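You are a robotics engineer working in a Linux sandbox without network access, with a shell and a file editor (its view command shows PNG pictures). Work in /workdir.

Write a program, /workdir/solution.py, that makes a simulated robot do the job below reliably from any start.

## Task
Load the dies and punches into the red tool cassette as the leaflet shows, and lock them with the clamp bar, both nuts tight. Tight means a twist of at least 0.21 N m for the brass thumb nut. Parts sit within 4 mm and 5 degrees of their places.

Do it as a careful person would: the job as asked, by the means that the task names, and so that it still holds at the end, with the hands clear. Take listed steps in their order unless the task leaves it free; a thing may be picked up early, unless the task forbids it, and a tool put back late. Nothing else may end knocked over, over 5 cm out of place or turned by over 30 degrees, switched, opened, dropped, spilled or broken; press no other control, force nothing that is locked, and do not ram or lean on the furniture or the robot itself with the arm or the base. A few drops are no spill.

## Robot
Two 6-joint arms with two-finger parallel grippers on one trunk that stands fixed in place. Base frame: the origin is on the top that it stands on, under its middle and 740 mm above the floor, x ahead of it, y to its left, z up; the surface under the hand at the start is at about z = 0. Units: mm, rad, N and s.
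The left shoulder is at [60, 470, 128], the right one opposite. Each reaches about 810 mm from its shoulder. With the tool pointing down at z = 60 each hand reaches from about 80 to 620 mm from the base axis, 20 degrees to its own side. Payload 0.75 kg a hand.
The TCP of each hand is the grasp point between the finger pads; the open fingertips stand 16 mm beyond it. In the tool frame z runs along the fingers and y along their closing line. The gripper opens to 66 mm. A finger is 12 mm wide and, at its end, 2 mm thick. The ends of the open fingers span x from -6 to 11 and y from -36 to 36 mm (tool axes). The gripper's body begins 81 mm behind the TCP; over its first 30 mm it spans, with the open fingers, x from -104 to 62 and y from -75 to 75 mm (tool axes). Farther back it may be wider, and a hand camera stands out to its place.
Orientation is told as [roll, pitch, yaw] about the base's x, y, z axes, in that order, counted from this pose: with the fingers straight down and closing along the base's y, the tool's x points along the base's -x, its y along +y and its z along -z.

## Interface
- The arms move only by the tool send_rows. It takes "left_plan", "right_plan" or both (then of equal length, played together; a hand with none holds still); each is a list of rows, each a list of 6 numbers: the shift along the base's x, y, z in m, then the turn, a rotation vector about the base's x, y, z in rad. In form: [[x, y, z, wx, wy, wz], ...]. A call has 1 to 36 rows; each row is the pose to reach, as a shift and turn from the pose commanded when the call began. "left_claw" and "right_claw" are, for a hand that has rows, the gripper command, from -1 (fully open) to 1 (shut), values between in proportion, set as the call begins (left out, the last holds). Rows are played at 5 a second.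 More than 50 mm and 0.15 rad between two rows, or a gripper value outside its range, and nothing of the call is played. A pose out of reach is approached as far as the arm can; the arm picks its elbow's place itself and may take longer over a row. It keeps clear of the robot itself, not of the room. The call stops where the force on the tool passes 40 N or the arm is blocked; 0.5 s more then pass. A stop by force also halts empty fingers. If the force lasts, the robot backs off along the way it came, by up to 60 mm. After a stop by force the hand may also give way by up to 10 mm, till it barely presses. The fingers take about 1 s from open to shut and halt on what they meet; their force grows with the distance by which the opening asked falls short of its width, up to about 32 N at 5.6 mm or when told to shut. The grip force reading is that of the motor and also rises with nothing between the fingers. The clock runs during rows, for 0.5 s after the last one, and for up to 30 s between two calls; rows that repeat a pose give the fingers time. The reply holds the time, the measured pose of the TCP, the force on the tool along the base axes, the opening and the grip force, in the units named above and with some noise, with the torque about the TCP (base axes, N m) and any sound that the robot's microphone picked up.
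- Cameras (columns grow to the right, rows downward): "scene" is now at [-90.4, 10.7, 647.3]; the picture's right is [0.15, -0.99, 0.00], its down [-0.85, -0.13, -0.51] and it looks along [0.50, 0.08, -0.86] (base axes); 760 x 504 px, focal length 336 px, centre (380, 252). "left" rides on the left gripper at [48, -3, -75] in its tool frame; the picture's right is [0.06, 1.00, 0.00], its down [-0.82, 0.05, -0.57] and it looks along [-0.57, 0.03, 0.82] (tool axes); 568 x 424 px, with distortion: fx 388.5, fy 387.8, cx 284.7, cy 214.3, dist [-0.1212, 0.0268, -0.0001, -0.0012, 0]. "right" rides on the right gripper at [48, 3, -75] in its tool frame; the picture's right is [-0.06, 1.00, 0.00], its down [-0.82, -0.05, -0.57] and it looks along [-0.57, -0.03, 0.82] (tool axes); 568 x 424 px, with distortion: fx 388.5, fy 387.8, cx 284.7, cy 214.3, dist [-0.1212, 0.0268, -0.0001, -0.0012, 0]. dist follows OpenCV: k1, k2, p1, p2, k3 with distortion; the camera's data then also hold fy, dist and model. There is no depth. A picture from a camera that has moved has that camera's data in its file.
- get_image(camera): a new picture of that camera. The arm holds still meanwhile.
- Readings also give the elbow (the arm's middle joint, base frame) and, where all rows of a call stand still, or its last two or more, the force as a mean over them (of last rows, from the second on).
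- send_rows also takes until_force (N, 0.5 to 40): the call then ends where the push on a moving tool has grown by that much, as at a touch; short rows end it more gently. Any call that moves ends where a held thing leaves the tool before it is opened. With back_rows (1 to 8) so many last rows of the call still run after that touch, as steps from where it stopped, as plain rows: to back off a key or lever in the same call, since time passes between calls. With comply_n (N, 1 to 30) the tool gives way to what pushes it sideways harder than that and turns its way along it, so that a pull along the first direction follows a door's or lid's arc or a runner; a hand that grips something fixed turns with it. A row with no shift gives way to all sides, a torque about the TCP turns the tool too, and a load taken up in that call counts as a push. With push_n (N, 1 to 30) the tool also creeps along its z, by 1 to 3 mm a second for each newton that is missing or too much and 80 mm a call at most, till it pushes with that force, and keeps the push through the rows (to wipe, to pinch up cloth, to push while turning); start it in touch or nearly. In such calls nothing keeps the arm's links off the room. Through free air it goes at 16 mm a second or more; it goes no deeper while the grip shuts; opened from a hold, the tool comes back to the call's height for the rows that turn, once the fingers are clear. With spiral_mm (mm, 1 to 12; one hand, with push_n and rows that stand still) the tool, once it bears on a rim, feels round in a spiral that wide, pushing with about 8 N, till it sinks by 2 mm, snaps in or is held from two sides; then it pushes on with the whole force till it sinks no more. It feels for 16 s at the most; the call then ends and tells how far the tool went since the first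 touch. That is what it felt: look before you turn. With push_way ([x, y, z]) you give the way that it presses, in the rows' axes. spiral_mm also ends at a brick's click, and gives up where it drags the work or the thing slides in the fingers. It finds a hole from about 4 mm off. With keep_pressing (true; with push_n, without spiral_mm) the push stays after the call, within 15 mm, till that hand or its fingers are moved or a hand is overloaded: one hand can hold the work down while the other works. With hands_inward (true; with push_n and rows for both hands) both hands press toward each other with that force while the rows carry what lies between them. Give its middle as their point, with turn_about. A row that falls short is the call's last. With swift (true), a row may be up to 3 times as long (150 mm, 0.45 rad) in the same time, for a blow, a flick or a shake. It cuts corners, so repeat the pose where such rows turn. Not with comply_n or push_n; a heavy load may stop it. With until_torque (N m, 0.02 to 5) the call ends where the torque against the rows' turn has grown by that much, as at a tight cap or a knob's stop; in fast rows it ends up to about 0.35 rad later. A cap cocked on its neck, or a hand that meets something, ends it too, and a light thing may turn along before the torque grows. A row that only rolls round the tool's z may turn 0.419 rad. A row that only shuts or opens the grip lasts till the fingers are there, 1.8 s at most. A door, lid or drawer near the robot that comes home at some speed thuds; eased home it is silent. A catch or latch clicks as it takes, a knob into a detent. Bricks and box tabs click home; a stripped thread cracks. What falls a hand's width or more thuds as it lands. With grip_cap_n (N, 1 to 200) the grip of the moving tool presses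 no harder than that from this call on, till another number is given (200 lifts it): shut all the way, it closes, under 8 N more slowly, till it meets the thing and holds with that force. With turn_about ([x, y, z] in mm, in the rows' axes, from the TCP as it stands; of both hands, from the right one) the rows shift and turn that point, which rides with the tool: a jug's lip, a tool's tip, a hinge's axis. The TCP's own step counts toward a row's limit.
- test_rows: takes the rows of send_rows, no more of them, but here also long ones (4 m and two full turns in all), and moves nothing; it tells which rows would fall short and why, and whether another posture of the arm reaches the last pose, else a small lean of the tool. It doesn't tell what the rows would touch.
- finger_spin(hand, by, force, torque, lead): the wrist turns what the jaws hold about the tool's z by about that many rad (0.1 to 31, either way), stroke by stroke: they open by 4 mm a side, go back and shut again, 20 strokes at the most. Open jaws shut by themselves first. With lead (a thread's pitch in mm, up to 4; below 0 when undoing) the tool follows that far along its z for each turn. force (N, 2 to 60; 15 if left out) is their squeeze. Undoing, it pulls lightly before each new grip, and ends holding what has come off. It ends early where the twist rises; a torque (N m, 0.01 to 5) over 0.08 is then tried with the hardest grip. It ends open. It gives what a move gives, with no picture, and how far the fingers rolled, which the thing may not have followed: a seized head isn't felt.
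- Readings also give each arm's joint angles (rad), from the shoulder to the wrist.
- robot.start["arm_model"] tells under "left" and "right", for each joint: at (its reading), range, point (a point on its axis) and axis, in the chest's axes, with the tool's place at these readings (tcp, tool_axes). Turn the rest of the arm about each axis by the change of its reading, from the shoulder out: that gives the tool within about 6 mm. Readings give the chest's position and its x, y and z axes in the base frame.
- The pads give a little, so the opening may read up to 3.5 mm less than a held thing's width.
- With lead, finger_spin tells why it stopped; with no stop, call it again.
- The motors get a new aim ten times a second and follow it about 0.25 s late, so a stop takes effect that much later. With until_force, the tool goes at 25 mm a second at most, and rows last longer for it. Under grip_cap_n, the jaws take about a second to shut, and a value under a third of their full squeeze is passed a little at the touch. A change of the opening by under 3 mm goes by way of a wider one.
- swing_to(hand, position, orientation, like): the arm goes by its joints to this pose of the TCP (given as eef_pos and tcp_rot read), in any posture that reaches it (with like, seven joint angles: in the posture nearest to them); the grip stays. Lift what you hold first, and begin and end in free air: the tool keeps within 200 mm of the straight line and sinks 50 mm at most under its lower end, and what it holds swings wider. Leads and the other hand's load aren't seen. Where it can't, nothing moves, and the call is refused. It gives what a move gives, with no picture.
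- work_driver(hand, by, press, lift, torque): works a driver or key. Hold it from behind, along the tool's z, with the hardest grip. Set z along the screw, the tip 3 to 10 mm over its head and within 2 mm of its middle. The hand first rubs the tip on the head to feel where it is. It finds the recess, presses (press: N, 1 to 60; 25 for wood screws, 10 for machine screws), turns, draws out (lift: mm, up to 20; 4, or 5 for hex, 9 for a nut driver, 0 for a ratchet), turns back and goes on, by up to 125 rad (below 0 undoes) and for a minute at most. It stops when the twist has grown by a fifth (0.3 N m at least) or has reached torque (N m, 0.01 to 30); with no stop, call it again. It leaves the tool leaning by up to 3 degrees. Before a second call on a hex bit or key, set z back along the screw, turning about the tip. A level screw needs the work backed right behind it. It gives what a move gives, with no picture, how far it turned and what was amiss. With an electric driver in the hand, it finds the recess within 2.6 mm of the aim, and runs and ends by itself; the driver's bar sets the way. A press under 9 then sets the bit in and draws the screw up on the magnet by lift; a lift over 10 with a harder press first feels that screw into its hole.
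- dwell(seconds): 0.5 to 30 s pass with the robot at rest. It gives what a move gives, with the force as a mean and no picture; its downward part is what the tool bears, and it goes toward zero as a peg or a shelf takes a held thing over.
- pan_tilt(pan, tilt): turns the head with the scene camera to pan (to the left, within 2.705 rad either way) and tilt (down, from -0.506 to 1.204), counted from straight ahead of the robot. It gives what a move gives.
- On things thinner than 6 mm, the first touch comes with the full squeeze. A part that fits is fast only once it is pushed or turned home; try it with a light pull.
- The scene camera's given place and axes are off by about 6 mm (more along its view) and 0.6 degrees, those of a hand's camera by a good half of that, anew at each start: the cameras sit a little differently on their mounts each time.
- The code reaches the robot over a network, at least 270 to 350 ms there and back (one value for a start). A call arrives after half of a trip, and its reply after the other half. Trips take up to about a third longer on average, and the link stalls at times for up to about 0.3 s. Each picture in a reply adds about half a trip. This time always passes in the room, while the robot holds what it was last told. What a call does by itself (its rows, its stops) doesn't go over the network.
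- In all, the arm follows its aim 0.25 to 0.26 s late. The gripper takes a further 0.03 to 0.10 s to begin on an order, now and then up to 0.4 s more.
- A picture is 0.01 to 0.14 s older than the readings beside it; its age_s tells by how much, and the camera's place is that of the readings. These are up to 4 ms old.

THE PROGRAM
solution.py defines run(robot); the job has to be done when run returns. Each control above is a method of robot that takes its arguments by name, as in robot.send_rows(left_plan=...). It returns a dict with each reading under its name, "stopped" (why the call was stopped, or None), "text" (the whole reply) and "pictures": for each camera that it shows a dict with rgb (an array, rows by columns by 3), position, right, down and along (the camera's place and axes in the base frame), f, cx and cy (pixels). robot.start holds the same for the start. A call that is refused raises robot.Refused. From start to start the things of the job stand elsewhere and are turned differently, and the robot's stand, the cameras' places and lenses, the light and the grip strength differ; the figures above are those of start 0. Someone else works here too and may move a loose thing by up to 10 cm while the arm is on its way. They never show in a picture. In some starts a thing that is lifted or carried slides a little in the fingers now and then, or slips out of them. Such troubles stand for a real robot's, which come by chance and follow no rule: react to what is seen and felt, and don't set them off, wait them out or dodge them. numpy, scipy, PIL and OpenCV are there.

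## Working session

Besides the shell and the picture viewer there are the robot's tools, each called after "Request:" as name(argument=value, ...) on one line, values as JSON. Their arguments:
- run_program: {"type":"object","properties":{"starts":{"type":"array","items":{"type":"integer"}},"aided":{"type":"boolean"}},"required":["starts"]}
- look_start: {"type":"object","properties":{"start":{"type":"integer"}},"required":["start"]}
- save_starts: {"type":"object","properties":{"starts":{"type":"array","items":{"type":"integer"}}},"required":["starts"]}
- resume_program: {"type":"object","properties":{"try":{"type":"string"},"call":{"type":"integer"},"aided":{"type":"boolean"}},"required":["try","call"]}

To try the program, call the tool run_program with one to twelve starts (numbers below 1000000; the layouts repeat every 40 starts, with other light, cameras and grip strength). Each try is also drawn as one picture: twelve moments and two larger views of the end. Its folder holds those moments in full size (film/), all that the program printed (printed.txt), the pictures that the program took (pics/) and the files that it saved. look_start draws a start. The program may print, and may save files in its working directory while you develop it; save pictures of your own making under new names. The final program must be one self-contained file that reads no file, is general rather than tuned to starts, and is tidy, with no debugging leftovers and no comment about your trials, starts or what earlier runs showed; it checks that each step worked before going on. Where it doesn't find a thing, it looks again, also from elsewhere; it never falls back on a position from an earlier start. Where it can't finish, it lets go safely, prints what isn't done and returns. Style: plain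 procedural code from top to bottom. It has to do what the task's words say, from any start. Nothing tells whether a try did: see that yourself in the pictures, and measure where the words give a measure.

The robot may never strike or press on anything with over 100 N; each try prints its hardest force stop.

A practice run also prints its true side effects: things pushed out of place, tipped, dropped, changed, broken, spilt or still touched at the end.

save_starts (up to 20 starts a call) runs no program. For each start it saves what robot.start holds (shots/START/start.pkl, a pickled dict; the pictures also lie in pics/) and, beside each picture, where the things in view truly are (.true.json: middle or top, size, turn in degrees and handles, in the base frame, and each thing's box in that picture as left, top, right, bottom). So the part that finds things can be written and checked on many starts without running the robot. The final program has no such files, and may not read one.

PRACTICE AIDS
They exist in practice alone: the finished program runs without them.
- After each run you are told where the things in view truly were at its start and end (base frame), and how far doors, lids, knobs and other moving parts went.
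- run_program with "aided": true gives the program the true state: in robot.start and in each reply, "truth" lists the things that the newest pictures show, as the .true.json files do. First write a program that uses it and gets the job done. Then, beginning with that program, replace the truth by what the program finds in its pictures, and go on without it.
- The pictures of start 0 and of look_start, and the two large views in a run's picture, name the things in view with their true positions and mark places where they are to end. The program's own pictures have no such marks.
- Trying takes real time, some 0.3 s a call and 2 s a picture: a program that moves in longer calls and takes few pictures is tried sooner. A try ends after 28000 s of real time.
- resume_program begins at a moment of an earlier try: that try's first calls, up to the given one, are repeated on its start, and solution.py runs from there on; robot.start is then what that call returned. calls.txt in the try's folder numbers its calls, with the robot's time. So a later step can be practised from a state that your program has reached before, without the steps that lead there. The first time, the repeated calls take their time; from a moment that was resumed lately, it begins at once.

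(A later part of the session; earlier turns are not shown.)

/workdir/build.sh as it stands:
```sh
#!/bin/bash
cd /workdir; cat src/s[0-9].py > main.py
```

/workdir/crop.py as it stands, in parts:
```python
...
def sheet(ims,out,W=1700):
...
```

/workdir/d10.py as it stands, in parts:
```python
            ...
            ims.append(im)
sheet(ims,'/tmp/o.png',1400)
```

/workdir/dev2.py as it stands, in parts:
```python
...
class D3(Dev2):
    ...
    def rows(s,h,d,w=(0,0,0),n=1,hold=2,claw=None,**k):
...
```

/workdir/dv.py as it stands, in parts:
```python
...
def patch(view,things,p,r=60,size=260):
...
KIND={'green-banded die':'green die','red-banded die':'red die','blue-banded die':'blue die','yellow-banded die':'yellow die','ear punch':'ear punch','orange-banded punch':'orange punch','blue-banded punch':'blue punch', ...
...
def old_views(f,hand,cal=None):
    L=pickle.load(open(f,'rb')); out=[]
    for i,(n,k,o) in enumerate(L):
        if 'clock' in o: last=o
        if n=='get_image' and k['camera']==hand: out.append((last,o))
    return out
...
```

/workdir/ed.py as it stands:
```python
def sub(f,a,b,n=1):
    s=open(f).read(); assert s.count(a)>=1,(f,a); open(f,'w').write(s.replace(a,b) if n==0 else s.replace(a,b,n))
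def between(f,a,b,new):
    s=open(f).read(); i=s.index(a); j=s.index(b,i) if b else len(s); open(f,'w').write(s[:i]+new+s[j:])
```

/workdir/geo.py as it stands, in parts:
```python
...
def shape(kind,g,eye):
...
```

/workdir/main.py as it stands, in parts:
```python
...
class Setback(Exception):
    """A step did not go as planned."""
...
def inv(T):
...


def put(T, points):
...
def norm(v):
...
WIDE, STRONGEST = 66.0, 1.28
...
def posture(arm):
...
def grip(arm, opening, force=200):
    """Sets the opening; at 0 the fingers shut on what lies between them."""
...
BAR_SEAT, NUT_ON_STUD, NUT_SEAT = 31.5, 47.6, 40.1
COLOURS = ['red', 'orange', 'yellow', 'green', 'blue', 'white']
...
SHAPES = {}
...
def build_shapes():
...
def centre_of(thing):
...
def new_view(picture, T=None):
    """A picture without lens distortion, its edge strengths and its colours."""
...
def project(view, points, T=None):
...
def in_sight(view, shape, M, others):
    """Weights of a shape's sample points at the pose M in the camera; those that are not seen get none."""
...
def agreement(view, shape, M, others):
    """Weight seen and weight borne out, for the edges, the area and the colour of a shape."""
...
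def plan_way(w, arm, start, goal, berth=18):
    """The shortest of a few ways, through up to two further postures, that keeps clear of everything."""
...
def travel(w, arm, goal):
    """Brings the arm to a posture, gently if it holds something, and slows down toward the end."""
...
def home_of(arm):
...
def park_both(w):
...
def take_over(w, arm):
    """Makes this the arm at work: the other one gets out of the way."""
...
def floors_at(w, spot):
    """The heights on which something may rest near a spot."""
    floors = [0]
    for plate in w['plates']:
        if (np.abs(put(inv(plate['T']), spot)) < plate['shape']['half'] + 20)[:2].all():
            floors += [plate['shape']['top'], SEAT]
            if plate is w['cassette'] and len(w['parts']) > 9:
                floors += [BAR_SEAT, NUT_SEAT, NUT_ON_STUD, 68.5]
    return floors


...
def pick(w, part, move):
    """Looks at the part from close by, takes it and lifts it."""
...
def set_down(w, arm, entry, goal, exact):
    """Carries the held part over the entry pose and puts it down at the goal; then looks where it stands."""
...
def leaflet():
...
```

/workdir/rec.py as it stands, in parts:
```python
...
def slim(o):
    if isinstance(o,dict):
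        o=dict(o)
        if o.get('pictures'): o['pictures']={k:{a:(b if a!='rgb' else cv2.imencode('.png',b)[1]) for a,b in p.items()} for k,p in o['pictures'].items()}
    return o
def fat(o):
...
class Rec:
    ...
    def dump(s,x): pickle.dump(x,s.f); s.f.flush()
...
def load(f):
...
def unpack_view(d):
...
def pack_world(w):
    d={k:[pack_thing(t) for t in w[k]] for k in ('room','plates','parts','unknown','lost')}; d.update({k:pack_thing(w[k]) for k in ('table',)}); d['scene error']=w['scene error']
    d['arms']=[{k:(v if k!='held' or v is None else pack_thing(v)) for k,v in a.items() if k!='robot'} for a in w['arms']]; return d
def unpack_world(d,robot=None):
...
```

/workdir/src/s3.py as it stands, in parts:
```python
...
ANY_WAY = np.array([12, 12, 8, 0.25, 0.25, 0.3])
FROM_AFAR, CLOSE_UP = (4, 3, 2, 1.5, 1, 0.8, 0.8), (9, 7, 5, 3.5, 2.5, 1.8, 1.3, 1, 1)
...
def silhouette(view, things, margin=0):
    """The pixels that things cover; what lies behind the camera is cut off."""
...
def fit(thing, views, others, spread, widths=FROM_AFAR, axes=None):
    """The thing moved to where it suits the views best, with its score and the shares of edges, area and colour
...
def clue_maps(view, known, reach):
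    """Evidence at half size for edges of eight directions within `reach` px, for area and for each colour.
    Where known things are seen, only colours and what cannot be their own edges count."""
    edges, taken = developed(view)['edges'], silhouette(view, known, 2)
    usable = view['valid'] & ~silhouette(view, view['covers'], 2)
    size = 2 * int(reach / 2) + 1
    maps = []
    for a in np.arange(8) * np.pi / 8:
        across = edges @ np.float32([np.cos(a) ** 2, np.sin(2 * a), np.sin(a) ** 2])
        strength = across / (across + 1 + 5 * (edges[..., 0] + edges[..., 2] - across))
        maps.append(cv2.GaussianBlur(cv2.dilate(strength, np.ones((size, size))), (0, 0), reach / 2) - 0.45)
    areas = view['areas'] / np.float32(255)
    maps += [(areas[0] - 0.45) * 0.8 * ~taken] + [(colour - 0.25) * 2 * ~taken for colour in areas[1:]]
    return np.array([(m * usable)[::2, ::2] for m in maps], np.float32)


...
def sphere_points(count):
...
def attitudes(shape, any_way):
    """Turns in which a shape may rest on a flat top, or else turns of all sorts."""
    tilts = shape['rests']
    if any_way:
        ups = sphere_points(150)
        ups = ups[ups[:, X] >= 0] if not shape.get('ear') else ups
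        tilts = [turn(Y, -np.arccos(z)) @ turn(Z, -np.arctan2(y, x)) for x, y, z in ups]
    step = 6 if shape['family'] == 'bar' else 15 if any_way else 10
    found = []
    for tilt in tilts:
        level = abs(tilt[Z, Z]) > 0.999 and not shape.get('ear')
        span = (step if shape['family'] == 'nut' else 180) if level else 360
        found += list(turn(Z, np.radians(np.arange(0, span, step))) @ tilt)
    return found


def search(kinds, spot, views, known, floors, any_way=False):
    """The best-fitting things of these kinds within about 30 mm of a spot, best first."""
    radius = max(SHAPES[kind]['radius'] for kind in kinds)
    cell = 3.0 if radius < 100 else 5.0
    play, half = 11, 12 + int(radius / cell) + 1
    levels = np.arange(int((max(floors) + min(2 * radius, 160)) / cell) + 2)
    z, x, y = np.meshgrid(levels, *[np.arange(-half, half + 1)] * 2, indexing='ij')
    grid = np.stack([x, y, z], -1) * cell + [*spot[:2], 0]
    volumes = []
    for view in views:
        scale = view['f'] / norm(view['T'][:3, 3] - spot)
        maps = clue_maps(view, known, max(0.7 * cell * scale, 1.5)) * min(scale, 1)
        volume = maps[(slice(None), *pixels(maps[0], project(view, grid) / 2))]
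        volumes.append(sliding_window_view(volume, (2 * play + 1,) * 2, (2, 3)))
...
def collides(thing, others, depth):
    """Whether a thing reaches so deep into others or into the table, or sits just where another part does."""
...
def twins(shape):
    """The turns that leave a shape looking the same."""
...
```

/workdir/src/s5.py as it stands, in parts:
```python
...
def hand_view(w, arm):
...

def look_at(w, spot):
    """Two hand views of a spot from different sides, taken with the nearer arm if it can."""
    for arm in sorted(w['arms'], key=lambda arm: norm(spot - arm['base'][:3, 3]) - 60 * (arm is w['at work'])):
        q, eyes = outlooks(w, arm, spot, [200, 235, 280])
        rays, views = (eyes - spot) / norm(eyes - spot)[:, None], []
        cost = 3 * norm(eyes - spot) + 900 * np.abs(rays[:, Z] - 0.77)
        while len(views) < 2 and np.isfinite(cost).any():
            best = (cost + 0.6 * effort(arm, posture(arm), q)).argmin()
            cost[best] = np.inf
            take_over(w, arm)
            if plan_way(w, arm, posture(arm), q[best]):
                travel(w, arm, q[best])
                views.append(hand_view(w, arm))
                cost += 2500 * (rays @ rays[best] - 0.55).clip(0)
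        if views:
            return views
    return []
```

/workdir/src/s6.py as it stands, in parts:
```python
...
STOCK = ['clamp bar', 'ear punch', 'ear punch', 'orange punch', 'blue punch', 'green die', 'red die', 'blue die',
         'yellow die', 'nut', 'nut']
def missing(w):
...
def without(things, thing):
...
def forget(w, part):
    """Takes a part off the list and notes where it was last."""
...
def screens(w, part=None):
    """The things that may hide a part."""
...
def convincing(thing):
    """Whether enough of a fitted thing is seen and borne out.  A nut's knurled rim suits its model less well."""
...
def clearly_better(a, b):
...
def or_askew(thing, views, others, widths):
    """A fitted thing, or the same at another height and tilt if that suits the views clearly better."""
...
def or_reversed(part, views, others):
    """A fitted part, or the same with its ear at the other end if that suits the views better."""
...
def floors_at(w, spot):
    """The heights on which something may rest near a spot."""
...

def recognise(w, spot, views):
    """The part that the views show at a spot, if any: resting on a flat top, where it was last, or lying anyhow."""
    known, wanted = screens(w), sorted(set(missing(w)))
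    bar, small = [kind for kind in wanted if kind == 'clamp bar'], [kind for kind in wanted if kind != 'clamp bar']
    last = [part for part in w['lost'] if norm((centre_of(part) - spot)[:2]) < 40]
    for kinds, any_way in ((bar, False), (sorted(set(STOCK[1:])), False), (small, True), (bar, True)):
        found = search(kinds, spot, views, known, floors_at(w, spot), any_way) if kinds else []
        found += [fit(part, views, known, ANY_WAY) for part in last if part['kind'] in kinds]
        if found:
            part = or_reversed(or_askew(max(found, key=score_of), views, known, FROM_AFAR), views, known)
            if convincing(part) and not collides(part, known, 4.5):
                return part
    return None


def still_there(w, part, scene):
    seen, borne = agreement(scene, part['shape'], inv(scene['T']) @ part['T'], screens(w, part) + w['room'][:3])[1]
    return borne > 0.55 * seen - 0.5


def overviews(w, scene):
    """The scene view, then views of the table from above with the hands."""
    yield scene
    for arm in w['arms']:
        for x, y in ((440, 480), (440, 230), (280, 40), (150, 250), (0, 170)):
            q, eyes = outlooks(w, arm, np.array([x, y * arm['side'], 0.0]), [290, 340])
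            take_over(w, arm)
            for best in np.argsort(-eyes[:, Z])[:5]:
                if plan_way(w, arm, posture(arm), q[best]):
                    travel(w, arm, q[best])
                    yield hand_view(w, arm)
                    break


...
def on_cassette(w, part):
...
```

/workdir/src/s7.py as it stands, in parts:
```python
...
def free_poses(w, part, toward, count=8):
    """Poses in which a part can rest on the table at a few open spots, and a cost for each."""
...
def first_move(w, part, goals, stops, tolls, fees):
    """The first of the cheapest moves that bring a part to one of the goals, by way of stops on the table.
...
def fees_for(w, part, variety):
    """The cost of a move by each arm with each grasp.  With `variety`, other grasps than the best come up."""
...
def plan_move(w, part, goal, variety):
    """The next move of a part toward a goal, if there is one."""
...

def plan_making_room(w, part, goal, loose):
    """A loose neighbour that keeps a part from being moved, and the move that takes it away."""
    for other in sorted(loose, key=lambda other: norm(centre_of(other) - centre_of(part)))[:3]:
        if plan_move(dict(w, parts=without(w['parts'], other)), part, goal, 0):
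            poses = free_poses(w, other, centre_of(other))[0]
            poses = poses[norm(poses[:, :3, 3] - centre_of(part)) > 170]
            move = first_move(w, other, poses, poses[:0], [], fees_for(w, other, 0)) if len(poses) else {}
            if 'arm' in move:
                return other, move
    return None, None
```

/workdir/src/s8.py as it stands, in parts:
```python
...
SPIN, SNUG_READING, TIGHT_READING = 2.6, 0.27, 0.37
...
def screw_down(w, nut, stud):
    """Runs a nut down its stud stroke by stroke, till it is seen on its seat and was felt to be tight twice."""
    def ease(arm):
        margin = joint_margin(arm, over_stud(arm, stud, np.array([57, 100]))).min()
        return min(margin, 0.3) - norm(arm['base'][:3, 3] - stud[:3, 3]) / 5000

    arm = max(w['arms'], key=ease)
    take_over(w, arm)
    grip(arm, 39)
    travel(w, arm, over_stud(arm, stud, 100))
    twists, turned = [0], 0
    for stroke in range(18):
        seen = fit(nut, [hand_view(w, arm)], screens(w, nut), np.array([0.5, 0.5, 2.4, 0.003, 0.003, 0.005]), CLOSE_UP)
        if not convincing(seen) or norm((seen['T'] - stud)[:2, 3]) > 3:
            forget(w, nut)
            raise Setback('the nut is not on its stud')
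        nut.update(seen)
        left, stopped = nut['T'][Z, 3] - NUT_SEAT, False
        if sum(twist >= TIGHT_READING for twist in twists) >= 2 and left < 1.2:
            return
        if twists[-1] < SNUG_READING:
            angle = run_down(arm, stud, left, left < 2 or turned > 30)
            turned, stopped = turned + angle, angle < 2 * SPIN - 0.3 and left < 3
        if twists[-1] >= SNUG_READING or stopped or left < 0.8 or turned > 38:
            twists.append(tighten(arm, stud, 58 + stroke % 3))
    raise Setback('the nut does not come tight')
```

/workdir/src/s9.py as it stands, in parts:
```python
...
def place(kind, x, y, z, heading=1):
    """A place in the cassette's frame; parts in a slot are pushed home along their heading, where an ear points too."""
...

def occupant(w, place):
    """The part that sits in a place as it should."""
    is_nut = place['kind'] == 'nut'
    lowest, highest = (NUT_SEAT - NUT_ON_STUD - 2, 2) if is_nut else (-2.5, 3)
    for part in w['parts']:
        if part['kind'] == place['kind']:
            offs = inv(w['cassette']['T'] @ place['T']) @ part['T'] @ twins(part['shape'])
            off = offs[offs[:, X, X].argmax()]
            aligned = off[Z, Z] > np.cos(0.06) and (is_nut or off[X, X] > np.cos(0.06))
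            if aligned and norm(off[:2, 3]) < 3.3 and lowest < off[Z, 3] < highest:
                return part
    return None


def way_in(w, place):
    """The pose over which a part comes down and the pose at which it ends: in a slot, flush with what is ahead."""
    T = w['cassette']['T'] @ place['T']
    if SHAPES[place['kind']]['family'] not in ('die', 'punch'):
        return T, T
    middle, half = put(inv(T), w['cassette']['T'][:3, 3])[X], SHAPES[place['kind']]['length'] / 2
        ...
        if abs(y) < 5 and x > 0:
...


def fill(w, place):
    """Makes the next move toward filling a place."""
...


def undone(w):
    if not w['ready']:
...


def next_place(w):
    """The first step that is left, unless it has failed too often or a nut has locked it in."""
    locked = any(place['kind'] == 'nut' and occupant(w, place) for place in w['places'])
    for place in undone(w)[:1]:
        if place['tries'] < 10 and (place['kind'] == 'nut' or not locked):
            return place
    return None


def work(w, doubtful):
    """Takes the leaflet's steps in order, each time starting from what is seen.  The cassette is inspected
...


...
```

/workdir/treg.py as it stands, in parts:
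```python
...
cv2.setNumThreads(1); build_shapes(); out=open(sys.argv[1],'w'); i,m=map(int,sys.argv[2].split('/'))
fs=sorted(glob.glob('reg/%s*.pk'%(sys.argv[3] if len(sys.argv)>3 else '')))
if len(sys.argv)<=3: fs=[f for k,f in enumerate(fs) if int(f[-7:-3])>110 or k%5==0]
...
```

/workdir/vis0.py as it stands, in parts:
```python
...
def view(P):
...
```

```bash
cd /workdir && python - <<'E'
from ed import *
between('src/s6.py','def recognise(w, spot, views):','def still_there','''def best_match(w, spot, views, kinds, any_way):
    """The part of these kinds that suits the views of a spot best, if it is convincing."""
    known = screens(w)
    found = search(kinds, spot, views, known, floors_at(w, spot), any_way) if kinds else []
    found += [fit(part, views, known, ANY_WAY) for part in w['lost']
              if part['kind'] in kinds and norm((centre_of(part) - spot)[:2]) < 40]
    if not found:
        return None
    part = or_reversed(or_askew(max(found, key=score_of), views, known, FROM_AFAR), views, known)
    return part if convincing(part) and not collides(part, known, 4.5) else None


def recognise(w, spot, views):
    """The part that the views show at a spot, if any: resting on a flat top, or else lying anyhow."""
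    bar = [kind for kind in missing(w) if kind == 'clamp bar']
    small = sorted(set(missing(w)) - set(bar))
    for kinds, any_way in ((bar, False), (sorted(set(STOCK[1:])), False), (small, True), (bar, True)):
        part = best_match(w, spot, views, kinds, any_way)
        if part:
            doubtful = part['shares'][0] < 0.62 and not any_way
            rival = best_match(w, spot, views, [part['kind']], True) if doubtful else None
            return rival if rival and clearly_better(rival, part) else part
    return None


''')
sub('src/s3.py','''        ups = sphere_points(150)
        ups = ups[ups[:, X] >= 0] if not shape.get('ear') else ups
''','''        ups = sphere_points(600 if shape['family'] == 'bar' else 150)
        ups = ups[(ups[:, X] >= (-1 if shape.get('ear') else 0)) & (ups[:, X] < (0.3 if shape['family'] == 'bar' else 1))]
''')
sub('src/s3.py','within about 30 mm of a spot','within about 50 mm of a spot')
sub('src/s3.py','play, half = 11, 12 + int(radius / cell) + 1','play = 17\n    half = play + int(radius / cell) + 2')
sub('src/s5.py','''def look_at(w, spot):''','''def look_from(w, arm, q):
    """A hand view from a posture, with the fingers wide open; None if no way leads there."""
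    take_over(w, arm)
    if arm['opening'] < WIDE - 5:
        grip(arm, WIDE)
    if not plan_way(w, arm, posture(arm), q):
        return None
    travel(w, arm, q)
    return hand_view(w, arm)


def look_at(w, spot):''')
sub('src/s5.py','''            take_over(w, arm)
            if plan_way(w, arm, posture(arm), q[best]):
                travel(w, arm, q[best])
                views.append(hand_view(w, arm))
''','''            if view := look_from(w, arm, q[best]):
                views.append(view)
''')
sub('src/s6.py','''            take_over(w, arm)
            for best in np.argsort(-eyes[:, Z])[:5]:
                if plan_way(w, arm, posture(arm), q[best]):
                    travel(w, arm, q[best])
                    yield hand_view(w, arm)
                    break
''','''            for best in np.argsort(-eyes[:, Z])[:5]:
                if view := look_from(w, arm, q[best]):
                    yield view
                    break
''')
between('src/s9.py','def occupant(w, place):','def way_in','''def occupant(w, place):
    """The part that sits in a place as it should.  Studs, or a full slot, leave it no room to be a little off,
    so that there a wider margin is allowed for the measuring."""
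    family, T = SHAPES[place['kind']]['family'], w['cassette']['T'] @ place['T']
    lowest, highest = (NUT_SEAT - NUT_ON_STUD - 2.5, 2.5) if family == 'nut' else (-3, 3.5)
    in_line = sum(norm(put(inv(T), part['T'][:3, 3])[1:]) < 4 for part in w['parts'])
    margin = 6 if family in ('bar', 'nut') or in_line == 4 else 3.3
    for part in w['parts']:
        if part['kind'] == place['kind']:
            offs = inv(T) @ part['T'] @ twins(part['shape'])
            off = offs[offs[:, X, X].argmax()]
            aligned = off[Z, Z] > np.cos(0.06) and (family == 'nut' or off[X, X] > np.cos(0.06))
            if aligned and norm(off[:2, 3]) < margin and lowest < off[Z, 3] < highest:
                return part
    return None


''')
between('src/s9.py','def next_place(w):','def work(','''def next_place(w):
    """The first step that is left and that no nut has locked in, unless it has failed too often."""
    locked = any(place['kind'] == 'nut' and occupant(w, place) for place in w['places'])
    left = [place for place in undone(w) if place['kind'] == 'nut' or not locked]
    return left[0] if left and left[0]['tries'] < 10 else None


''')
between('src/s7.py','def plan_making_room',None,'''def plan_away(w, part, spot):
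    """The move that takes a part to an open place on the table away from a spot, if there is one."""
    poses = free_poses(w, part, centre_of(part))[0]
    poses = poses[norm(poses[:, :3, 3] - spot) > 170]
    move = first_move(w, part, poses, poses[:0], [], fees_for(w, part, 0)) if len(poses) else {}
    return dict(move, last=False) if 'arm' in move else None
''')
between('src/s9.py','def fill(w, place):','def undone','''def moves_for(w, place, goal):
    """Parts with a move that would help to fill a place, or None: the bar off a slot that it covers, else a
    suitable part toward the goal, or a loose neighbour out of its way."""
    settled = [occupant(w, other) for other in w['places']]
    loose = [part for part in w['parts'] if not any(part is other for other in settled)]
    for part in filter(None, settled):
        if part['kind'] == 'clamp bar' and place['kind'] != 'nut':
            yield part, plan_away(w, part, centre_of(part))
            return
    side = w['cassette']['T'][:3, Y] * place['T'][Y, 3]
    suitable = [part for part in loose if part['kind'] == place['kind']]
    suitable.sort(key=lambda part: (not on_cassette(w, part), -centre_of(part) @ side))
    for part in suitable:
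        yield part, plan_move(w, part, goal, min(0.5 * place['tries'], 3))
    for part in suitable:
        for other in sorted(without(loose, part), key=lambda other: norm(centre_of(other) - centre_of(part)))[:3]:
            if plan_move(dict(w, parts=without(w['parts'], other)), part, goal, 0):
                yield other, plan_away(w, other, centre_of(part))
    if suitable:
        forget(w, suitable[0])


def fill(w, place):
    """Makes the next move toward filling a place."""
    entry, goal = way_in(w, place)
    park_both(w)
    for part, move in moves_for(w, place, goal):
        if move:
            pick(w, part, move)
            over = entry @ inv(goal) @ move['goal'] if move['last'] else move['goal']
            return set_down(w, move['arm'], over, move['goal'], move['last'])
    raise Setback('the %s is not found, or there is no way to bring it to its place' % place['kind'])


''')
E
grep -h "fit screw_down" -A1 runs/03[123]*/trace.txt | grep -B1 "look_over" | grep "fit screw" | sed -e 's/.*c=\[//; s/\].*//' | awk '{print $3-8.35-40.1}' | sort -n | awk '{a[NR]=$1} END{print NR,a[1],a[2],a[3],a[int(NR/2)],a[NR-2],a[NR-1],a[NR]}'; cat /tmp/base?.txt | wc -l
```

```text
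60 -0.55 -0.35 -0.35 0.35 0.85 0.95 1.05
205
```

```bash
cd /workdir && cat /tmp/bash_jobs.1000/9ba4d250da9f/stdout; grep -h -E "MISS|WRONG" /tmp/base?.txt | sed -e 's/tilt  */t/g; s/yaw  */y/g; s/score/s/' | cut -c1-200; python - <<'E'
from ed import *
sub('src/s8.py','''        if sum(twist >= TIGHT_READING for twist in twists) >= 2 and left < 1.2:
''','''        if sum(twist >= TIGHT_READING for twist in twists) >= max(2, left / 0.6):
''')
sub('src/s8.py','''till it is seen on its seat and was felt to be tight twice."""''','''till it is seen on its seat and was felt to be tight twice,
    or more often if its height leaves a doubt."""''')
E
./build.sh; export OMP_NUM_THREADS=1 OPENBLAS_NUM_THREADS=1; (python treg.py /tmp/new0.txt 0/2 & python treg.py /tmp/new1.txt 1/2 & wait) ; cat /tmp/new?.txt | awk '{c[$2]++; t+=$4} END{for(k in c) print k,c[k]; print t}'
```

```text
581
661M	reg
187
MISS 8
none 55
WRONG 4
ok 204
1593
033_142_0498 MISS cpu 35 | None | ('blue-bande', [291.0, 61.0, 55.0], 102, 37)
033_143_0522 WRONG cpu 1 | clamp bar    c=[122.3 179.8  13. ] t96.7 y-78.5 s 167 seen 551 sh [0.47 0.   0.65] | ('clamp bar', [215.0, 172.0, 24.0], 82, 40)
033_149_0549 MISS cpu 5 | None | ('clamp bar', [484.0, 121.0, 47.0], 0, 20)
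033_152_0361 MISS cpu 5 | None | ('blue-bande', [511.0, -190.0, 12.0], 90, 48)
033_152_1490 WRONG cpu 1 | clamp bar    c=[ 457.3 -471.7   13. ] t96.4 y28.3 s 186 seen 466 sh [0.52 0.   0.73] | ('clamp bar', [407.0, -399.0, 24.0], 82, 24)
033_152_1518 MISS cpu 12 | None | ('clamp bar', [407.0, -399.0, 24.0], 82, 17)
033_142_0502 MISS cpu 34 | None | ('blue-bande', [291.0, 61.0, 55.0], 102, 45)
033_143_0541 WRONG cpu 1 | clamp bar    c=[126.9 157.4  13.3] t96.7 y-78.5 s 206 seen 587 sh [0.52 0.   0.66] | ('clamp bar', [215.0, 172.0, 24.0], 82, 40)
033_152_0435 MISS cpu 5 | None | ('blue-bande', [511.0, -190.0, 12.0], 90, 48)
033_152_1486 MISS cpu 12 | None | ('clamp bar', [407.0, -399.0, 24.0], 82, 17)
033_152_1522 WRONG cpu 1 | clamp bar    c=[ 455.1 -473.    13.1] t96.4 y28.4 s 191 seen 468 sh [0.53 0.   0.73] | ('clamp bar', [407.0, -399.0, 24.0], 82, 26)
033_158_0720 MISS cpu 50 | None | ('clamp bar', [240.0, 29.0, 79.0], 0, 50)
Still running in the background as job /tmp/bash_jobs.1000/1f8b8e1f696d (pid 9435).
```

```bash
cd /workdir && cat /tmp/new?.txt | wc -l; grep -h -E "MISS|WRONG" /tmp/new?.txt | sed -e 's/tilt  */t/g; s/yaw  */y/g; s/score/s/' | cut -c1-200; grep -h -E "033_143_05[24]|033_152_(0361|1490|1486)" /tmp/new?.txt | sed -e 's/tilt  */t/g; s/yaw  */y/g; s/score/s/' | cut -c1-200; sleep 420; cat /tmp/new?.txt | wc -l
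```

```text
265
031_113_0142 MISS cpu 79 | None | ('ear punch', [322.0, 110.0, 43.0], 79, 25)
033_142_0498 MISS cpu 38 | None | ('blue-bande', [291.0, 61.0, 55.0], 102, 37)
033_149_0549 MISS cpu 6 | None | ('clamp bar', [484.0, 121.0, 47.0], 0, 20)
033_142_0502 MISS cpu 37 | None | ('blue-bande', [291.0, 61.0, 55.0], 102, 45)
033_152_0200 MISS cpu 81 | None | ('ear punch', [368.0, -173.0, 28.0], 98, 14)
033_143_0522 ok cpu 17 | clamp bar    c=[208.5 175.2  24. ] t82.5 y102.3 s 296 seen 593 sh [0.63 0.   0.76] | ('clamp bar', [215.0, 172.0, 24.0], 82, 40)
033_152_0361 ok cpu 2 | blue punch   c=[ 513.8 -193.2   12.3] t89.9 y-164.6 s 191 seen 312 sh [0.66 0.98 0.95] | ('blue-bande', [511.0, -190.0, 12.0], 90, 48)
033_152_1490 ok cpu 19 | clamp bar    c=[ 409.4 -401.8   22.9] t82.8 y-151.4 s 343 seen 613 sh [0.66 0.   0.83] | ('clamp bar', [407.0, -399.0, 24.0], 82, 24)
033_143_0541 ok cpu 15 | clamp bar    c=[208.6 175.3  24.2] t82.6 y102.4 s 326 seen 629 sh [0.64 0.   0.77] | ('clamp bar', [215.0, 172.0, 24.0], 82, 40)
033_152_1486 ok cpu 22 | clamp bar    c=[ 410.  -402.2   23.1] t82.6 y-151.5 s 309 seen 543 sh [0.67 0.   0.85] | ('clamp bar', [407.0, -399.0, 24.0], 82, 17)
271
```

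```bash
cd /workdir && cat /tmp/new?.txt | awk '{c[$2]++; t+=$4} END{for(k in c) print k,c[k]; print t}'; grep -h -E "031_113_0142|033_152_0200" /tmp/base?.txt; cat > d11.py <<'E'
"""python d11.py cases : look at regression cases"""
from dv import *
import rec,sys
build_shapes(); ims=[]
for c in sys.argv[1:]:
    d,vs,spot,tr=pickle.load(open('reg/%s.pk'%c,'rb')); w=rec.unpack_world(d); w['places']=leaflet(); vs=[rec.unpack_view(v) for v in vs]
    print(c,missing(w),spot)
    ims+=[patch(v,w['parts'],spot,100,330) for v in vs]
sheet(ims,'/tmp/o.png',1000)
E
python d11.py 031_113_0142 033_152_0200 033_142_0498 033_149_0549
```

```text
none 52
MISS 6
ok 213
2956
031_113_0142 ok cpu 60 | ear punch    c=[327.1 112.8  42.3] tilt  79.1 yaw   88.9 score 247 seen 442 sh [0.6 1.  0. ] | ('ear punch', [322.0, 110.0, 43.0], 79, 25)
033_152_0200 ok cpu 47 | ear punch    c=[ 371.2 -175.5   28.2] tilt  97.8 yaw -176.8 score 301 seen 405 sh [0.7 1.  0. ] | ('ear punch', [368.0, -173.0, 28.0], 98, 14)
031_113_0142 ['ear punch'] [327.32 133.99  24.  ]
033_152_0200 ['ear punch'] [ 366. -159.   24.]
033_142_0498 ['blue die'] [324.  78.  24.]
033_149_0549 ['yellow die'] [465. 114.  24.]
```

View /tmp/o.png

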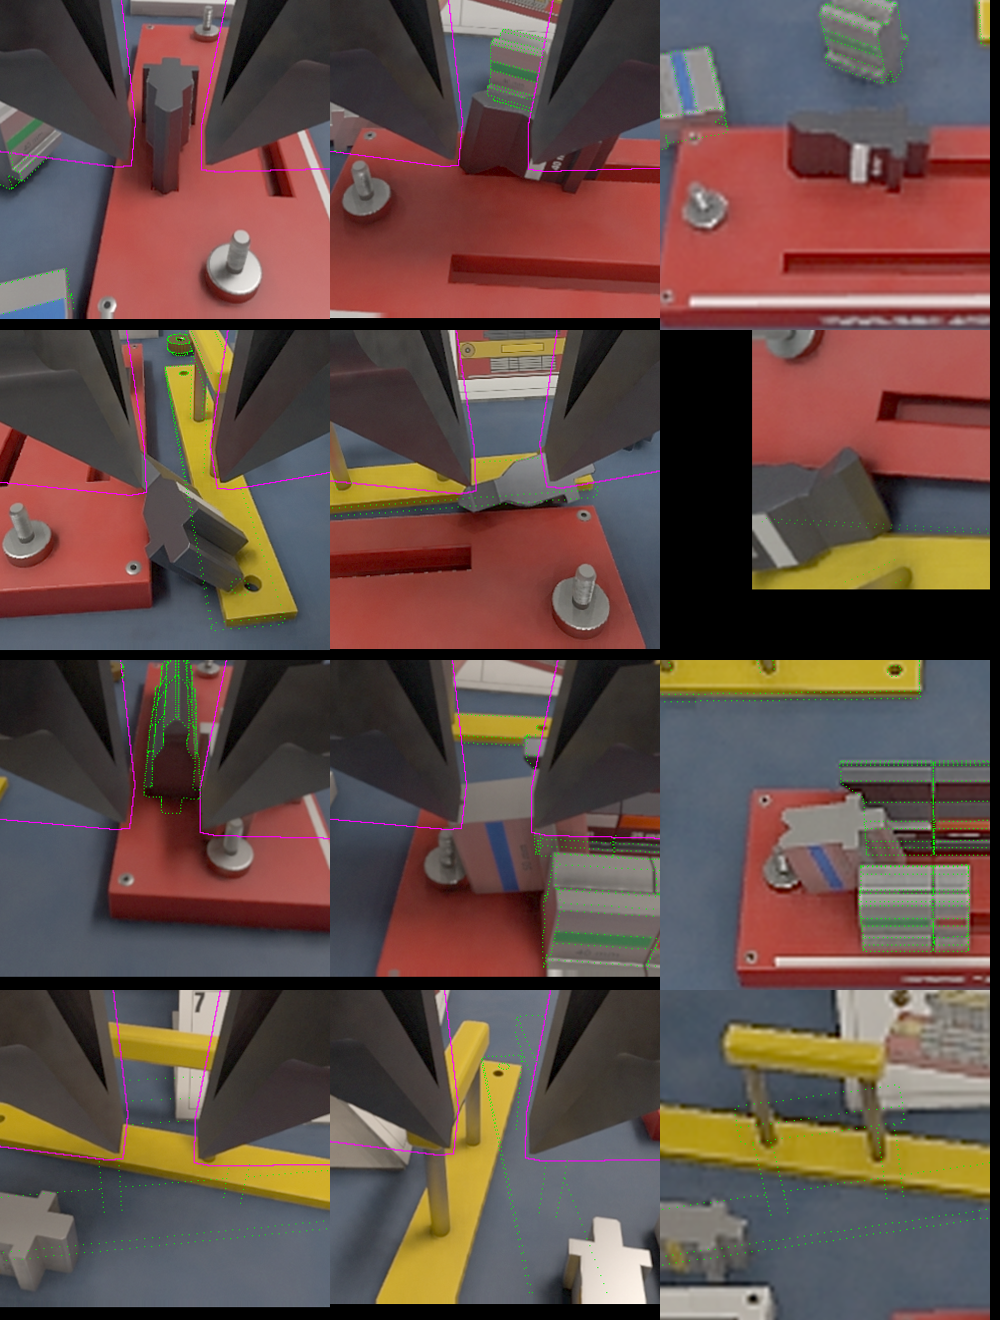

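```bash
cd /workdir && cat > d12.py <<'E'
"""still_there statistics: python d12.py runs..."""
from dv import *
import rec,sys,glob
build_shapes(); rows=[]
for f in sorted(sum((glob.glob('runs/%s_*/snaps.pk'%r) for r in sys.argv[1:]),[])):
    L=rec.load(f.replace('snaps','log'))
    for n,tag,d in [s for s in rec.load(f) if s[1]=='look_over'][1::2]:
        i=next((i for i in range(n+1,min(n+8,len(L))) if L[i][0]=='get_image' and L[i][1]['camera']=='scene'),None)
        if i is None: continue
        w=rec.unpack_world(d); o=rec.fat(L[i][2]); v=new_view(o['pictures']['scene']); v['T']=v['T']@w['scene error']
        for a in w['arms']: a['read']=home_of(a)-a['offsets']
        v['covers']=sum(map(whole_arm,w['arms']),[])
        for p in w['parts']:
            if p['kind'] not in ('nut','clamp bar'): continue
            A=agreement(v,p['shape'],inv(v['T'])@p['T'],screens(w,p)+w['room'][:3])
            off=min((norm(centre_of(p)-t['centre']) for t in o['truth'] if KIND.get(t['name'])==p['kind']),default=-1)
            rows.append((f.split('/')[1],n,p['kind'],on_cassette(w,p),off,A[0,0],A[0,1]/(A[0,0]+1e-6),A[2,0],A[2,1]/(A[2,0]+1e-6)))
pickle.dump(rows,open('/tmp/rows%s.pk'%sys.argv[1],'wb'))
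E
export OMP_NUM_THREADS=1 OPENBLAS_NUM_THREADS=1; (python d12.py 031 032 & python d12.py 033 & wait); python - <<'E'
import pickle,numpy as np
R=pickle.load(open('/tmp/rows031.pk','rb'))+pickle.load(open('/tmp/rows033.pk','rb'))
np.set_printoptions(precision=2,suppress=True,linewidth=200)
for k in ('nut','clamp bar'):
  for c in (False,True):
    a=np.array([r[4:] for r in R if r[2]==k and r[3]==c]); g=a[(a[:,0]<10)&(a[:,0]>=0)]
    print(k,c,len(g),'seen',np.percentile(g[:,3],[0,5,50]),'colour',np.percentile(g[:,4],[0,1,5,50]),'edge',np.percentile(g[:,2],[0,1,5,50]))
    print('  moved',a[a[:,0]>=10][:12][:,[0,2,3,4]].tolist().__repr__()[:0],a[a[:,0]>=10][::3][:10][:,[0,2,3,4]].round(2).tolist())
print([(r[0],r[1],r[2],round(r[7]),round(r[8],2)) for r in R if 0<=r[4]<10 and r[8]<0.45 and r[7]>1][:30])
E
```

```text
nut False 771 seen [0.56 3.13 6.  ] colour [0.05 0.43 0.66 0.79] edge [0.04 0.16 0.59 0.71]
  moved  [[58.73, 0.11, 8.03, 0.0], [58.73, 0.08, 8.03, 0.0], [58.73, 0.05, 8.03, 0.0], [58.73, 0.08, 8.03, 0.0], [52.92, 0.08, 4.82, 0.0], [52.92, 0.05, 4.82, 0.0]]
nut True 130 seen [4.34 4.36 5.58] colour [0.81 0.83 0.84 0.89] edge [0.46 0.53 0.55 0.63]
  moved  []
clamp bar False 316 seen [45.71 49.19 68.26] colour [0.74 0.85 0.9  0.95] edge [0.26 0.27 0.51 0.64]
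  moved  [[93.69, 0.45, 64.78, 0.54], [91.48, 0.47, 64.72, 0.57], [89.86, 0.5, 64.71, 0.6], [44.97, 0.13, 60.74, 0.31], [88.97, 0.45, 68.29, 0.74], [88.78, 0.47, 68.49, 0.74], [89.05, 0.5, 68.67, 0.76], [18.5, 0.12, 66.39, 0.49], [18.5, 0.15, 66.39, 0.49], [18.5, 0.14, 66.39, 0.49]]
clamp bar True 118 seen [46.39 48.74 70.24] colour [0.92 0.92 0.92 0.94] edge [0.52 0.54 0.55 0.64]
  moved  []
[('033_start158', 146, 'nut', 6, np.float64(0.44)), ('033_start158', 174, 'nut', 6, np.float64(0.44)), ('033_start158', 220, 'nut', 6, np.float64(0.43)), ('033_start158', 259, 'nut', 6, np.float64(0.43)), ('033_start158', 334, 'nut', 6, np.float64(0.43)), ('033_start158', 389, 'nut', 6, np.float64(0.43)), ('033_start158', 426, 'nut', 6, np.float64(0.43)), ('033_start158', 458, 'nut', 6, np.float64(0.43)), ('033_start158', 491, 'nut', 6, np.float64(0.43)), ('033_start158', 540, 'nut', 6, np.float64(0.43)), ('033_start158', 583, 'nut', 6, np.float64(0.43)), ('033_start158', 614, 'nut', 6, np.float64(0.43)), ('033_start158', 645, 'nut', 6, np.float64(0.43)), ('033_start158', 678, 'nut', 6, np.float64(0.43)), ('033_start158', 696, 'nut', 6, np.float64(0.43)), ('033_start158', 744, 'nut', 6, np.float64(0.43)), ('033_start158', 862, 'nut', 6, np.float64(0.43))]
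```

```bash
cd /workdir && python - <<'E'
from ed import *
between('src/s6.py','def still_there','def overviews','''def still_there(w, part, scene):
    """Whether the scene view shows yellow where the bar or a nut is listed, or anything where another part is."""
    _, area, colour = agreement(scene, part['shape'], inv(scene['T']) @ part['T'], screens(w, part) + w['room'][:3])
    (seen, borne), least = {'bar': (colour, 0.7), 'nut': (colour, 0.35)}.get(part['shape']['family'], (area, 0.55))
    return borne > least * seen - 0.5


''')
sub('src/s3.py','''    Where known things are seen, only colours and what cannot be their own edges count."""''','''    Where known things are seen, only edges count, and on a plate what is not of its colour."""''')
sub('src/s3.py','''    maps += [(areas[0] - 0.45) * 0.8 * ~taken] + [(colour - 0.25) * 2 * ~taken for colour in areas[1:]]
''','''    area, colours = (areas[0] - 0.45) * ~taken, (areas[1:] - 0.25) * ~taken
    for plate in (thing for thing in known if 'top' in thing['shape']):
        bare = silhouette(view, [plate]) & ~silhouette(view, without(known, plate), 2)
        own = COLOURS.index(plate['shape']['colour'])
        area += bare * (0.55 - areas[1 + own])
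        colours += bare * (areas[1:] - 0.25) * (np.arange(len(COLOURS)) != own)[:, None, None]
    maps += [0.8 * area, *2 * colours]
''')
E
./build.sh; export OMP_NUM_THREADS=1 OPENBLAS_NUM_THREADS=1; sed -i "s|^fs=sorted(glob.glob('reg/%s\*.pk'%(sys.argv\[3\] if len(sys.argv)>3 else '')))|fs=sorted(sum((glob.glob('reg/%s*.pk'%p) for p in sys.argv[3:] or ['']),[]))|" treg.py; C=$(cat /tmp/new?.txt | awk '($2=="MISS") || ($2=="ok" && $4>22) {print $1}' | tr '\n' ' '); echo $C; (python treg.py /tmp/a0.txt 0/2 $C & python treg.py /tmp/a1.txt 1/2 $C & wait); cat /tmp/a?.txt | sed -e 's/tilt  */t/g; s/yaw  */y/g; s/score/s/' | cut -c1-170
```

```text
031_113_0142 033_142_0498 033_145_0146 033_148_0445 033_149_0549 033_151_0146 033_152_1482 033_155_0327 033_158_0735 033_142_0502 033_142_0527 033_145_0355 033_151_0376 033_152_0200 033_152_1514 033_152_1522 033_155_0477 033_158_0720 033_158_0739
Still running in the background as job /tmp/bash_jobs.1000/a6aae05498a6 (pid 9885).
```

```bash
cd /workdir && cat /tmp/a?.txt | sed -e 's/tilt  */t/g; s/yaw  */y/g; s/score/s/' | cut -c1-170; grep -h -E "158_07(20|35|39)|152_(1482|1514|1522)" /tmp/new?.txt | sed -e 's/tilt  */t/g; s/yaw  */y/g; s/score/s/' | cut -c1-170; top -bn1 | head -12
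```

```text
031_113_0142 MISS cpu 120 | None | ('ear punch', [322.0, 110.0, 43.0], 79, 25)
033_142_0502 MISS cpu 66 | None | ('blue-bande', [291.0, 61.0, 55.0], 102, 45)
033_145_0146 ok cpu 140 | ear punch    c=[250.6 -32.5  49.2] t90.0 y167.4 s 211 seen 379 sh [0.58 1.   0.  ] | ('ear punch', [251.0, -32.0, 50.0], 90, 21)
033_148_0445 ok cpu 78 | blue die     c=[283.2  -9.4  53.8] t95.3 y-6.3 s 321 seen 443 sh [0.75 0.95 0.93] | ('blue-bande', [284.0, -7.0, 54.0], 95, 7)
033_151_0146 ok cpu 146 | ear punch    c=[277.2 -52.4  63.9] t0.0 y-35.3 s 197 seen 378 sh [0.58 1.   0.  ] | ('ear punch', [277.0, -53.0, 64.0], 0, 26)
033_152_0200 MISS cpu 103 | None | ('ear punch', [368.0, -173.0, 28.0], 98, 14)
033_152_1514 ok cpu 21 | clamp bar    c=[ 410.1 -402.2   23.3] t82.3 y-151.8 s 292 seen 577 sh [0.65 0.   0.79] | ('clamp bar', [407.0, -399.0, 24.0], 82, 61)
033_155_0327 ok cpu 48 | blue punch   c=[274.6  67.7  37.8] t101.8 y-93.6 s 230 seen 438 sh [0.57 0.98 0.95] | ('blue-bande', [269.0, 66.0, 38.0], 102, 7)
033_158_0720 MISS cpu 142 | None | ('clamp bar', [240.0, 29.0, 79.0], 0, 50)
033_142_0498 MISS cpu 69 | None | ('blue-bande', [291.0, 61.0, 55.0], 102, 37)
033_142_0527 ok cpu 67 | blue die     c=[289.6  64.2  54.8] t102.4 y89.1 s 217 seen 358 sh [0.6  1.   0.49] | ('blue-bande', [291.0, 61.0, 55.0], 102, 34)
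033_145_0355 ok cpu 44 | red die      c=[235.9 -76.6  37.7] t92.1 y-162.1 s 180 seen 355 sh [0.53 1.   0.34] | ('red-banded', [237.0, -76.0, 38.0], 92, 6)
033_149_0549 MISS cpu 10 | None | ('clamp bar', [484.0, 121.0, 47.0], 0, 20)
033_151_0376 ok cpu 60 | red die      c=[258.   50.7  40.1] t0.8 y-91.4 s 158 seen 323 sh [0.65 1.   0.95] | ('red-banded', [258.0, 51.0, 40.0], 0, 24)
033_152_1482 ok cpu 36 | clamp bar    c=[ 410.4 -402.3   23.2] t82.3 y-151.8 s 295 seen 572 sh [0.66 0.   0.78] | ('clamp bar', [407.0, -399.0, 24.0], 82, 61)
033_152_1522 ok cpu 31 | clamp bar    c=[ 409.8 -402.1   23.3] t82.5 y-151.7 s 384 seen 609 sh [0.72 0.   0.84] | ('clamp bar', [407.0, -399.0, 24.0], 82, 26)
033_155_0477 ok cpu 83 | blue die     c=[251.4 -40.8  53.3] t179.5 y-95.4 s 278 seen 464 sh [0.65 0.98 0.84] | ('blue-bande', [245.0, -43.0, 54.0], 180, 14)
033_158_0735 ok cpu 210 | clamp bar    c=[242.1  22.9  78.2] t0.2 y90.1 s 194 seen 421 sh [0.52 0.   0.87] | False
033_152_1482 ok cpu 24 | clamp bar    c=[ 410.4 -402.3   23.2] t82.3 y-151.8 s 295 seen 572 sh [0.66 0.   0.78] | ('clamp bar', [407.0, -399.0, 24.0], 82, 61)
033_158_0735 ok cpu 147 | clamp bar    c=[241.9  23.7  78.7] t0.3 y90.1 s 199 seen 417 sh [0.54 0.   0.87] | False
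033_152_1514 ok cpu 26 | clamp bar    c=[ 410.1 -402.2   23.3] t82.3 y-151.8 s 292 seen 577 sh [0.65 0.   0.79] | ('clamp bar', [407.0, -399.0, 24.0], 82, 61)
033_152_1522 ok cpu 23 | clamp bar    c=[ 409.8 -402.1   23.3] t82.5 y-151.7 s 384 seen 609 sh [0.72 0.   0.84] | ('clamp bar', [407.0, -399.0, 24.0], 82, 26)
033_158_0720 MISS cpu 189 | None | ('clamp bar', [240.0, 29.0, 79.0], 0, 50)
033_158_0739 ok cpu 171 | clamp bar    c=[241.7  27.6  77.9] t0.1 y90.1 s 212 seen 418 sh [0.54 0.   0.87] | ('clamp bar', [240.0, 29.0, 79.0], 0, 3)
top - 05:47:14 up 12:25,  0 users,  load average: 1.04, 1.28, 1.59
Tasks: 84 total, 2 running, 82 sleep, 0 d-sleep, 0 stopped, 0 zombie
%Cpu(s): 50.0 us,  4.8 sy,  0.0 ni, 45.2 id,  0.0 wa,  0.0 hi,  0.0 si,  0.0 st 
MiB Mem :   3984.8 total,   3345.5 free,    643.0 used,    240.9 buff/cache     
MiB Swap:      0.0 total,      0.0 free,      0.0 used.   3341.8 avail Mem 

  PID USER      PR  NI    VIRT    RES    SHR S  %CPU  %MEM     TIME+ COMMAND
 9896 agent     20   0  670488 362944  52940 R  98.3   8.9  16:32.15 python3.13
    1 root      10 -10   67816  14160  10156 S   4.9   0.3   3:45.10 process_a+
  440 root      20   0   37752  21908   5640 S   4.9   0.5   6:10.89 python3.13
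    2 root      20   0       0      0      0 S   0.0   0.0   0:00.01 kthreadd
    3 root      20   0       0      0      0 S   0.0   0.0   0:00.00 pool_work+
```

```bash
cd /workdir && pkill -f treg.py; python - <<'E'
from ed import *
sub('src/s3.py','''    cell = 3.0 if radius < 100 else 5.0
    play = 17
''','''    cell, play = (5.0, 17) if radius > 100 else (3.0, 11 if any_way else 17)
''')
sub('src/s3.py','within about 50 mm of a spot','near a spot')
E
./build.sh; export OMP_NUM_THREADS=1 OPENBLAS_NUM_THREADS=1; C="031_113_0142 033_152_0200 033_142_0498 033_142_0502 033_145_0146 033_151_0146"; (python treg.py /tmp/a0.txt 0/2 $C & python treg.py /tmp/a1.txt 1/2 $C & wait); cat /tmp/a?.txt | sed -e 's/tilt  */t/g; s/yaw  */y/g; s/score/s/' | cut -c1-170
```

```text
031_113_0142 MISS cpu 63 | None | ('ear punch', [322.0, 110.0, 43.0], 79, 25)
033_142_0502 MISS cpu 34 | None | ('blue-bande', [291.0, 61.0, 55.0], 102, 45)
033_151_0146 ok cpu 57 | ear punch    c=[277.2 -52.4  63.9] t0.0 y-35.3 s 197 seen 378 sh [0.58 1.   0.  ] | ('ear punch', [277.0, -53.0, 64.0], 0, 26)
033_142_0498 ok cpu 42 | blue die     c=[290.1  64.2  54.7] t102.6 y90.2 s 158 seen 276 sh [0.59 1.   0.64] | ('blue-bande', [291.0, 61.0, 55.0], 102, 37)
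033_145_0146 ok cpu 48 | ear punch    c=[250.6 -32.5  49.2] t90.0 y167.4 s 211 seen 379 sh [0.58 1.   0.  ] | ('ear punch', [251.0, -32.0, 50.0], 90, 21)
033_152_0200 ok cpu 52 | ear punch    c=[ 371.2 -175.5   28.2] t97.8 y-176.8 s 301 seen 405 sh [0.7 1.  0. ] | ('ear punch', [368.0, -173.0, 28.0], 98, 14)
```

```bash
cd /workdir && cat > d13.py <<'E'
"""any-way search variants: which picked guess leads to the truth?"""
from dv import *
import rec,sys
cv2.setNumThreads(1); build_shapes()
keep=main.clue_maps
def variant(mode):
    def f(view,known,reach):
        M=keep(view,[],reach); taken=silhouette(view,known,2)[::2,::2]; usable=(view['valid']&~silhouette(view,view['covers'],2))[::2,::2]
        M[8:]*=~taken; A=view['areas'][:,::2,::2]/np.float32(255)
        if mode=='old': return M
        light=np.log(cv2.GaussianBlur(view['image'].astype(np.float32),(0,0),.7)+4)[::2,::2,0]
        for plate in (t for t in known if 'top' in t['shape']):
            bare=(silhouette(view,[plate])&~silhouette(view,without(known,plate),2))[::2,::2]&usable; own=COLOURS.index(plate['shape']['colour'])
            if not bare.any(): continue
            same=A[1+own]
            if 'L' in mode: same=same*((light-np.percentile(light[bare],70)+0.8)/0.3).clip(0,1)
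            M[8]+=0.8*bare*(0.55-same)
            M[9:]+=2*bare*(A[1:]-.25)*(np.arange(6)!=own)[:,None,None]
        if 'E' in mode:
            own=np.zeros(view['valid'].shape,np.uint8)
            for t in known:
                s=t['shape']; k=(in_sight(view,s,inv(view['T'])@t['T'],[])>0)&(s['clue']<0)
                if k.any(): cv2.polylines(own,np.stack([project(view,put(t['T'],s['points'][k]+d*s['along'][k])) for d in (-.5,.5)],1).astype(np.int32),False,1,int(2*reach)+1)
            M[:8]=np.where(own[::2,::2]>0,M[:8].clip(None,0),M[:8])
        return M
    return f
for c in sys.argv[2:]:
    d,vs,spot,tr=pickle.load(open('reg/%s.pk'%c,'rb')); w=rec.unpack_world(d); vs=[rec.unpack_view(v) for v in vs]; out=[]
    for mode in sys.argv[1].split(','):
        main.clue_maps=variant(mode); order=[]; kf=main.fit
        def fit_(g,*a,**k): r=kf(g,*a,**k); order.append(r); return r
        main.fit=fit_; search(sorted(set(missing(w))),spot,vs,screens(w),floors_at(w,spot),True); main.fit=kf
        good=[i for i,r in enumerate(order) if convincing(r) and any(KIND.get(t['name'])==r['kind'] and norm(centre_of(r)-t['centre'])<9 for t in tr)]
        out.append('%s:%s'%(mode,good))
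    print(c,*out,flush=True)
E
export OMP_NUM_THREADS=1 OPENBLAS_NUM_THREADS=1; (python d13.py old,P,L,LE 031_113_0142 033_152_0200 033_142_0498 033_155_0327 033_145_0355 & python d13.py old,P,L,LE 033_142_0502 033_145_0146 033_151_0146 033_148_0445 033_155_0477 & wait)
```

```text
033_142_0502 old:[] P:[] L:[] LE:[]
031_113_0142 old:[] P:[] L:[] LE:[]
033_145_0146 old:[] P:[] L:[0, 1] LE:[0, 1]
033_152_0200 old:[5] P:[5] L:[5] LE:[]
033_142_0498 old:[] P:[3] L:[0, 6] LE:[0, 5]
033_151_0146 old:[] P:[1] L:[0] LE:[0]
033_155_0327 old:[0] P:[0, 10] L:[0, 3, 4] LE:[0, 1, 3]
033_148_0445 old:[1, 2, 4, 6, 7] P:[2, 3, 4, 5, 8] L:[2, 3, 4, 5, 6] LE:[2, 3, 4, 8]
Still running in the background as job /tmp/bash_jobs.1000/257f0a7d10e8 (pid 10099).
```

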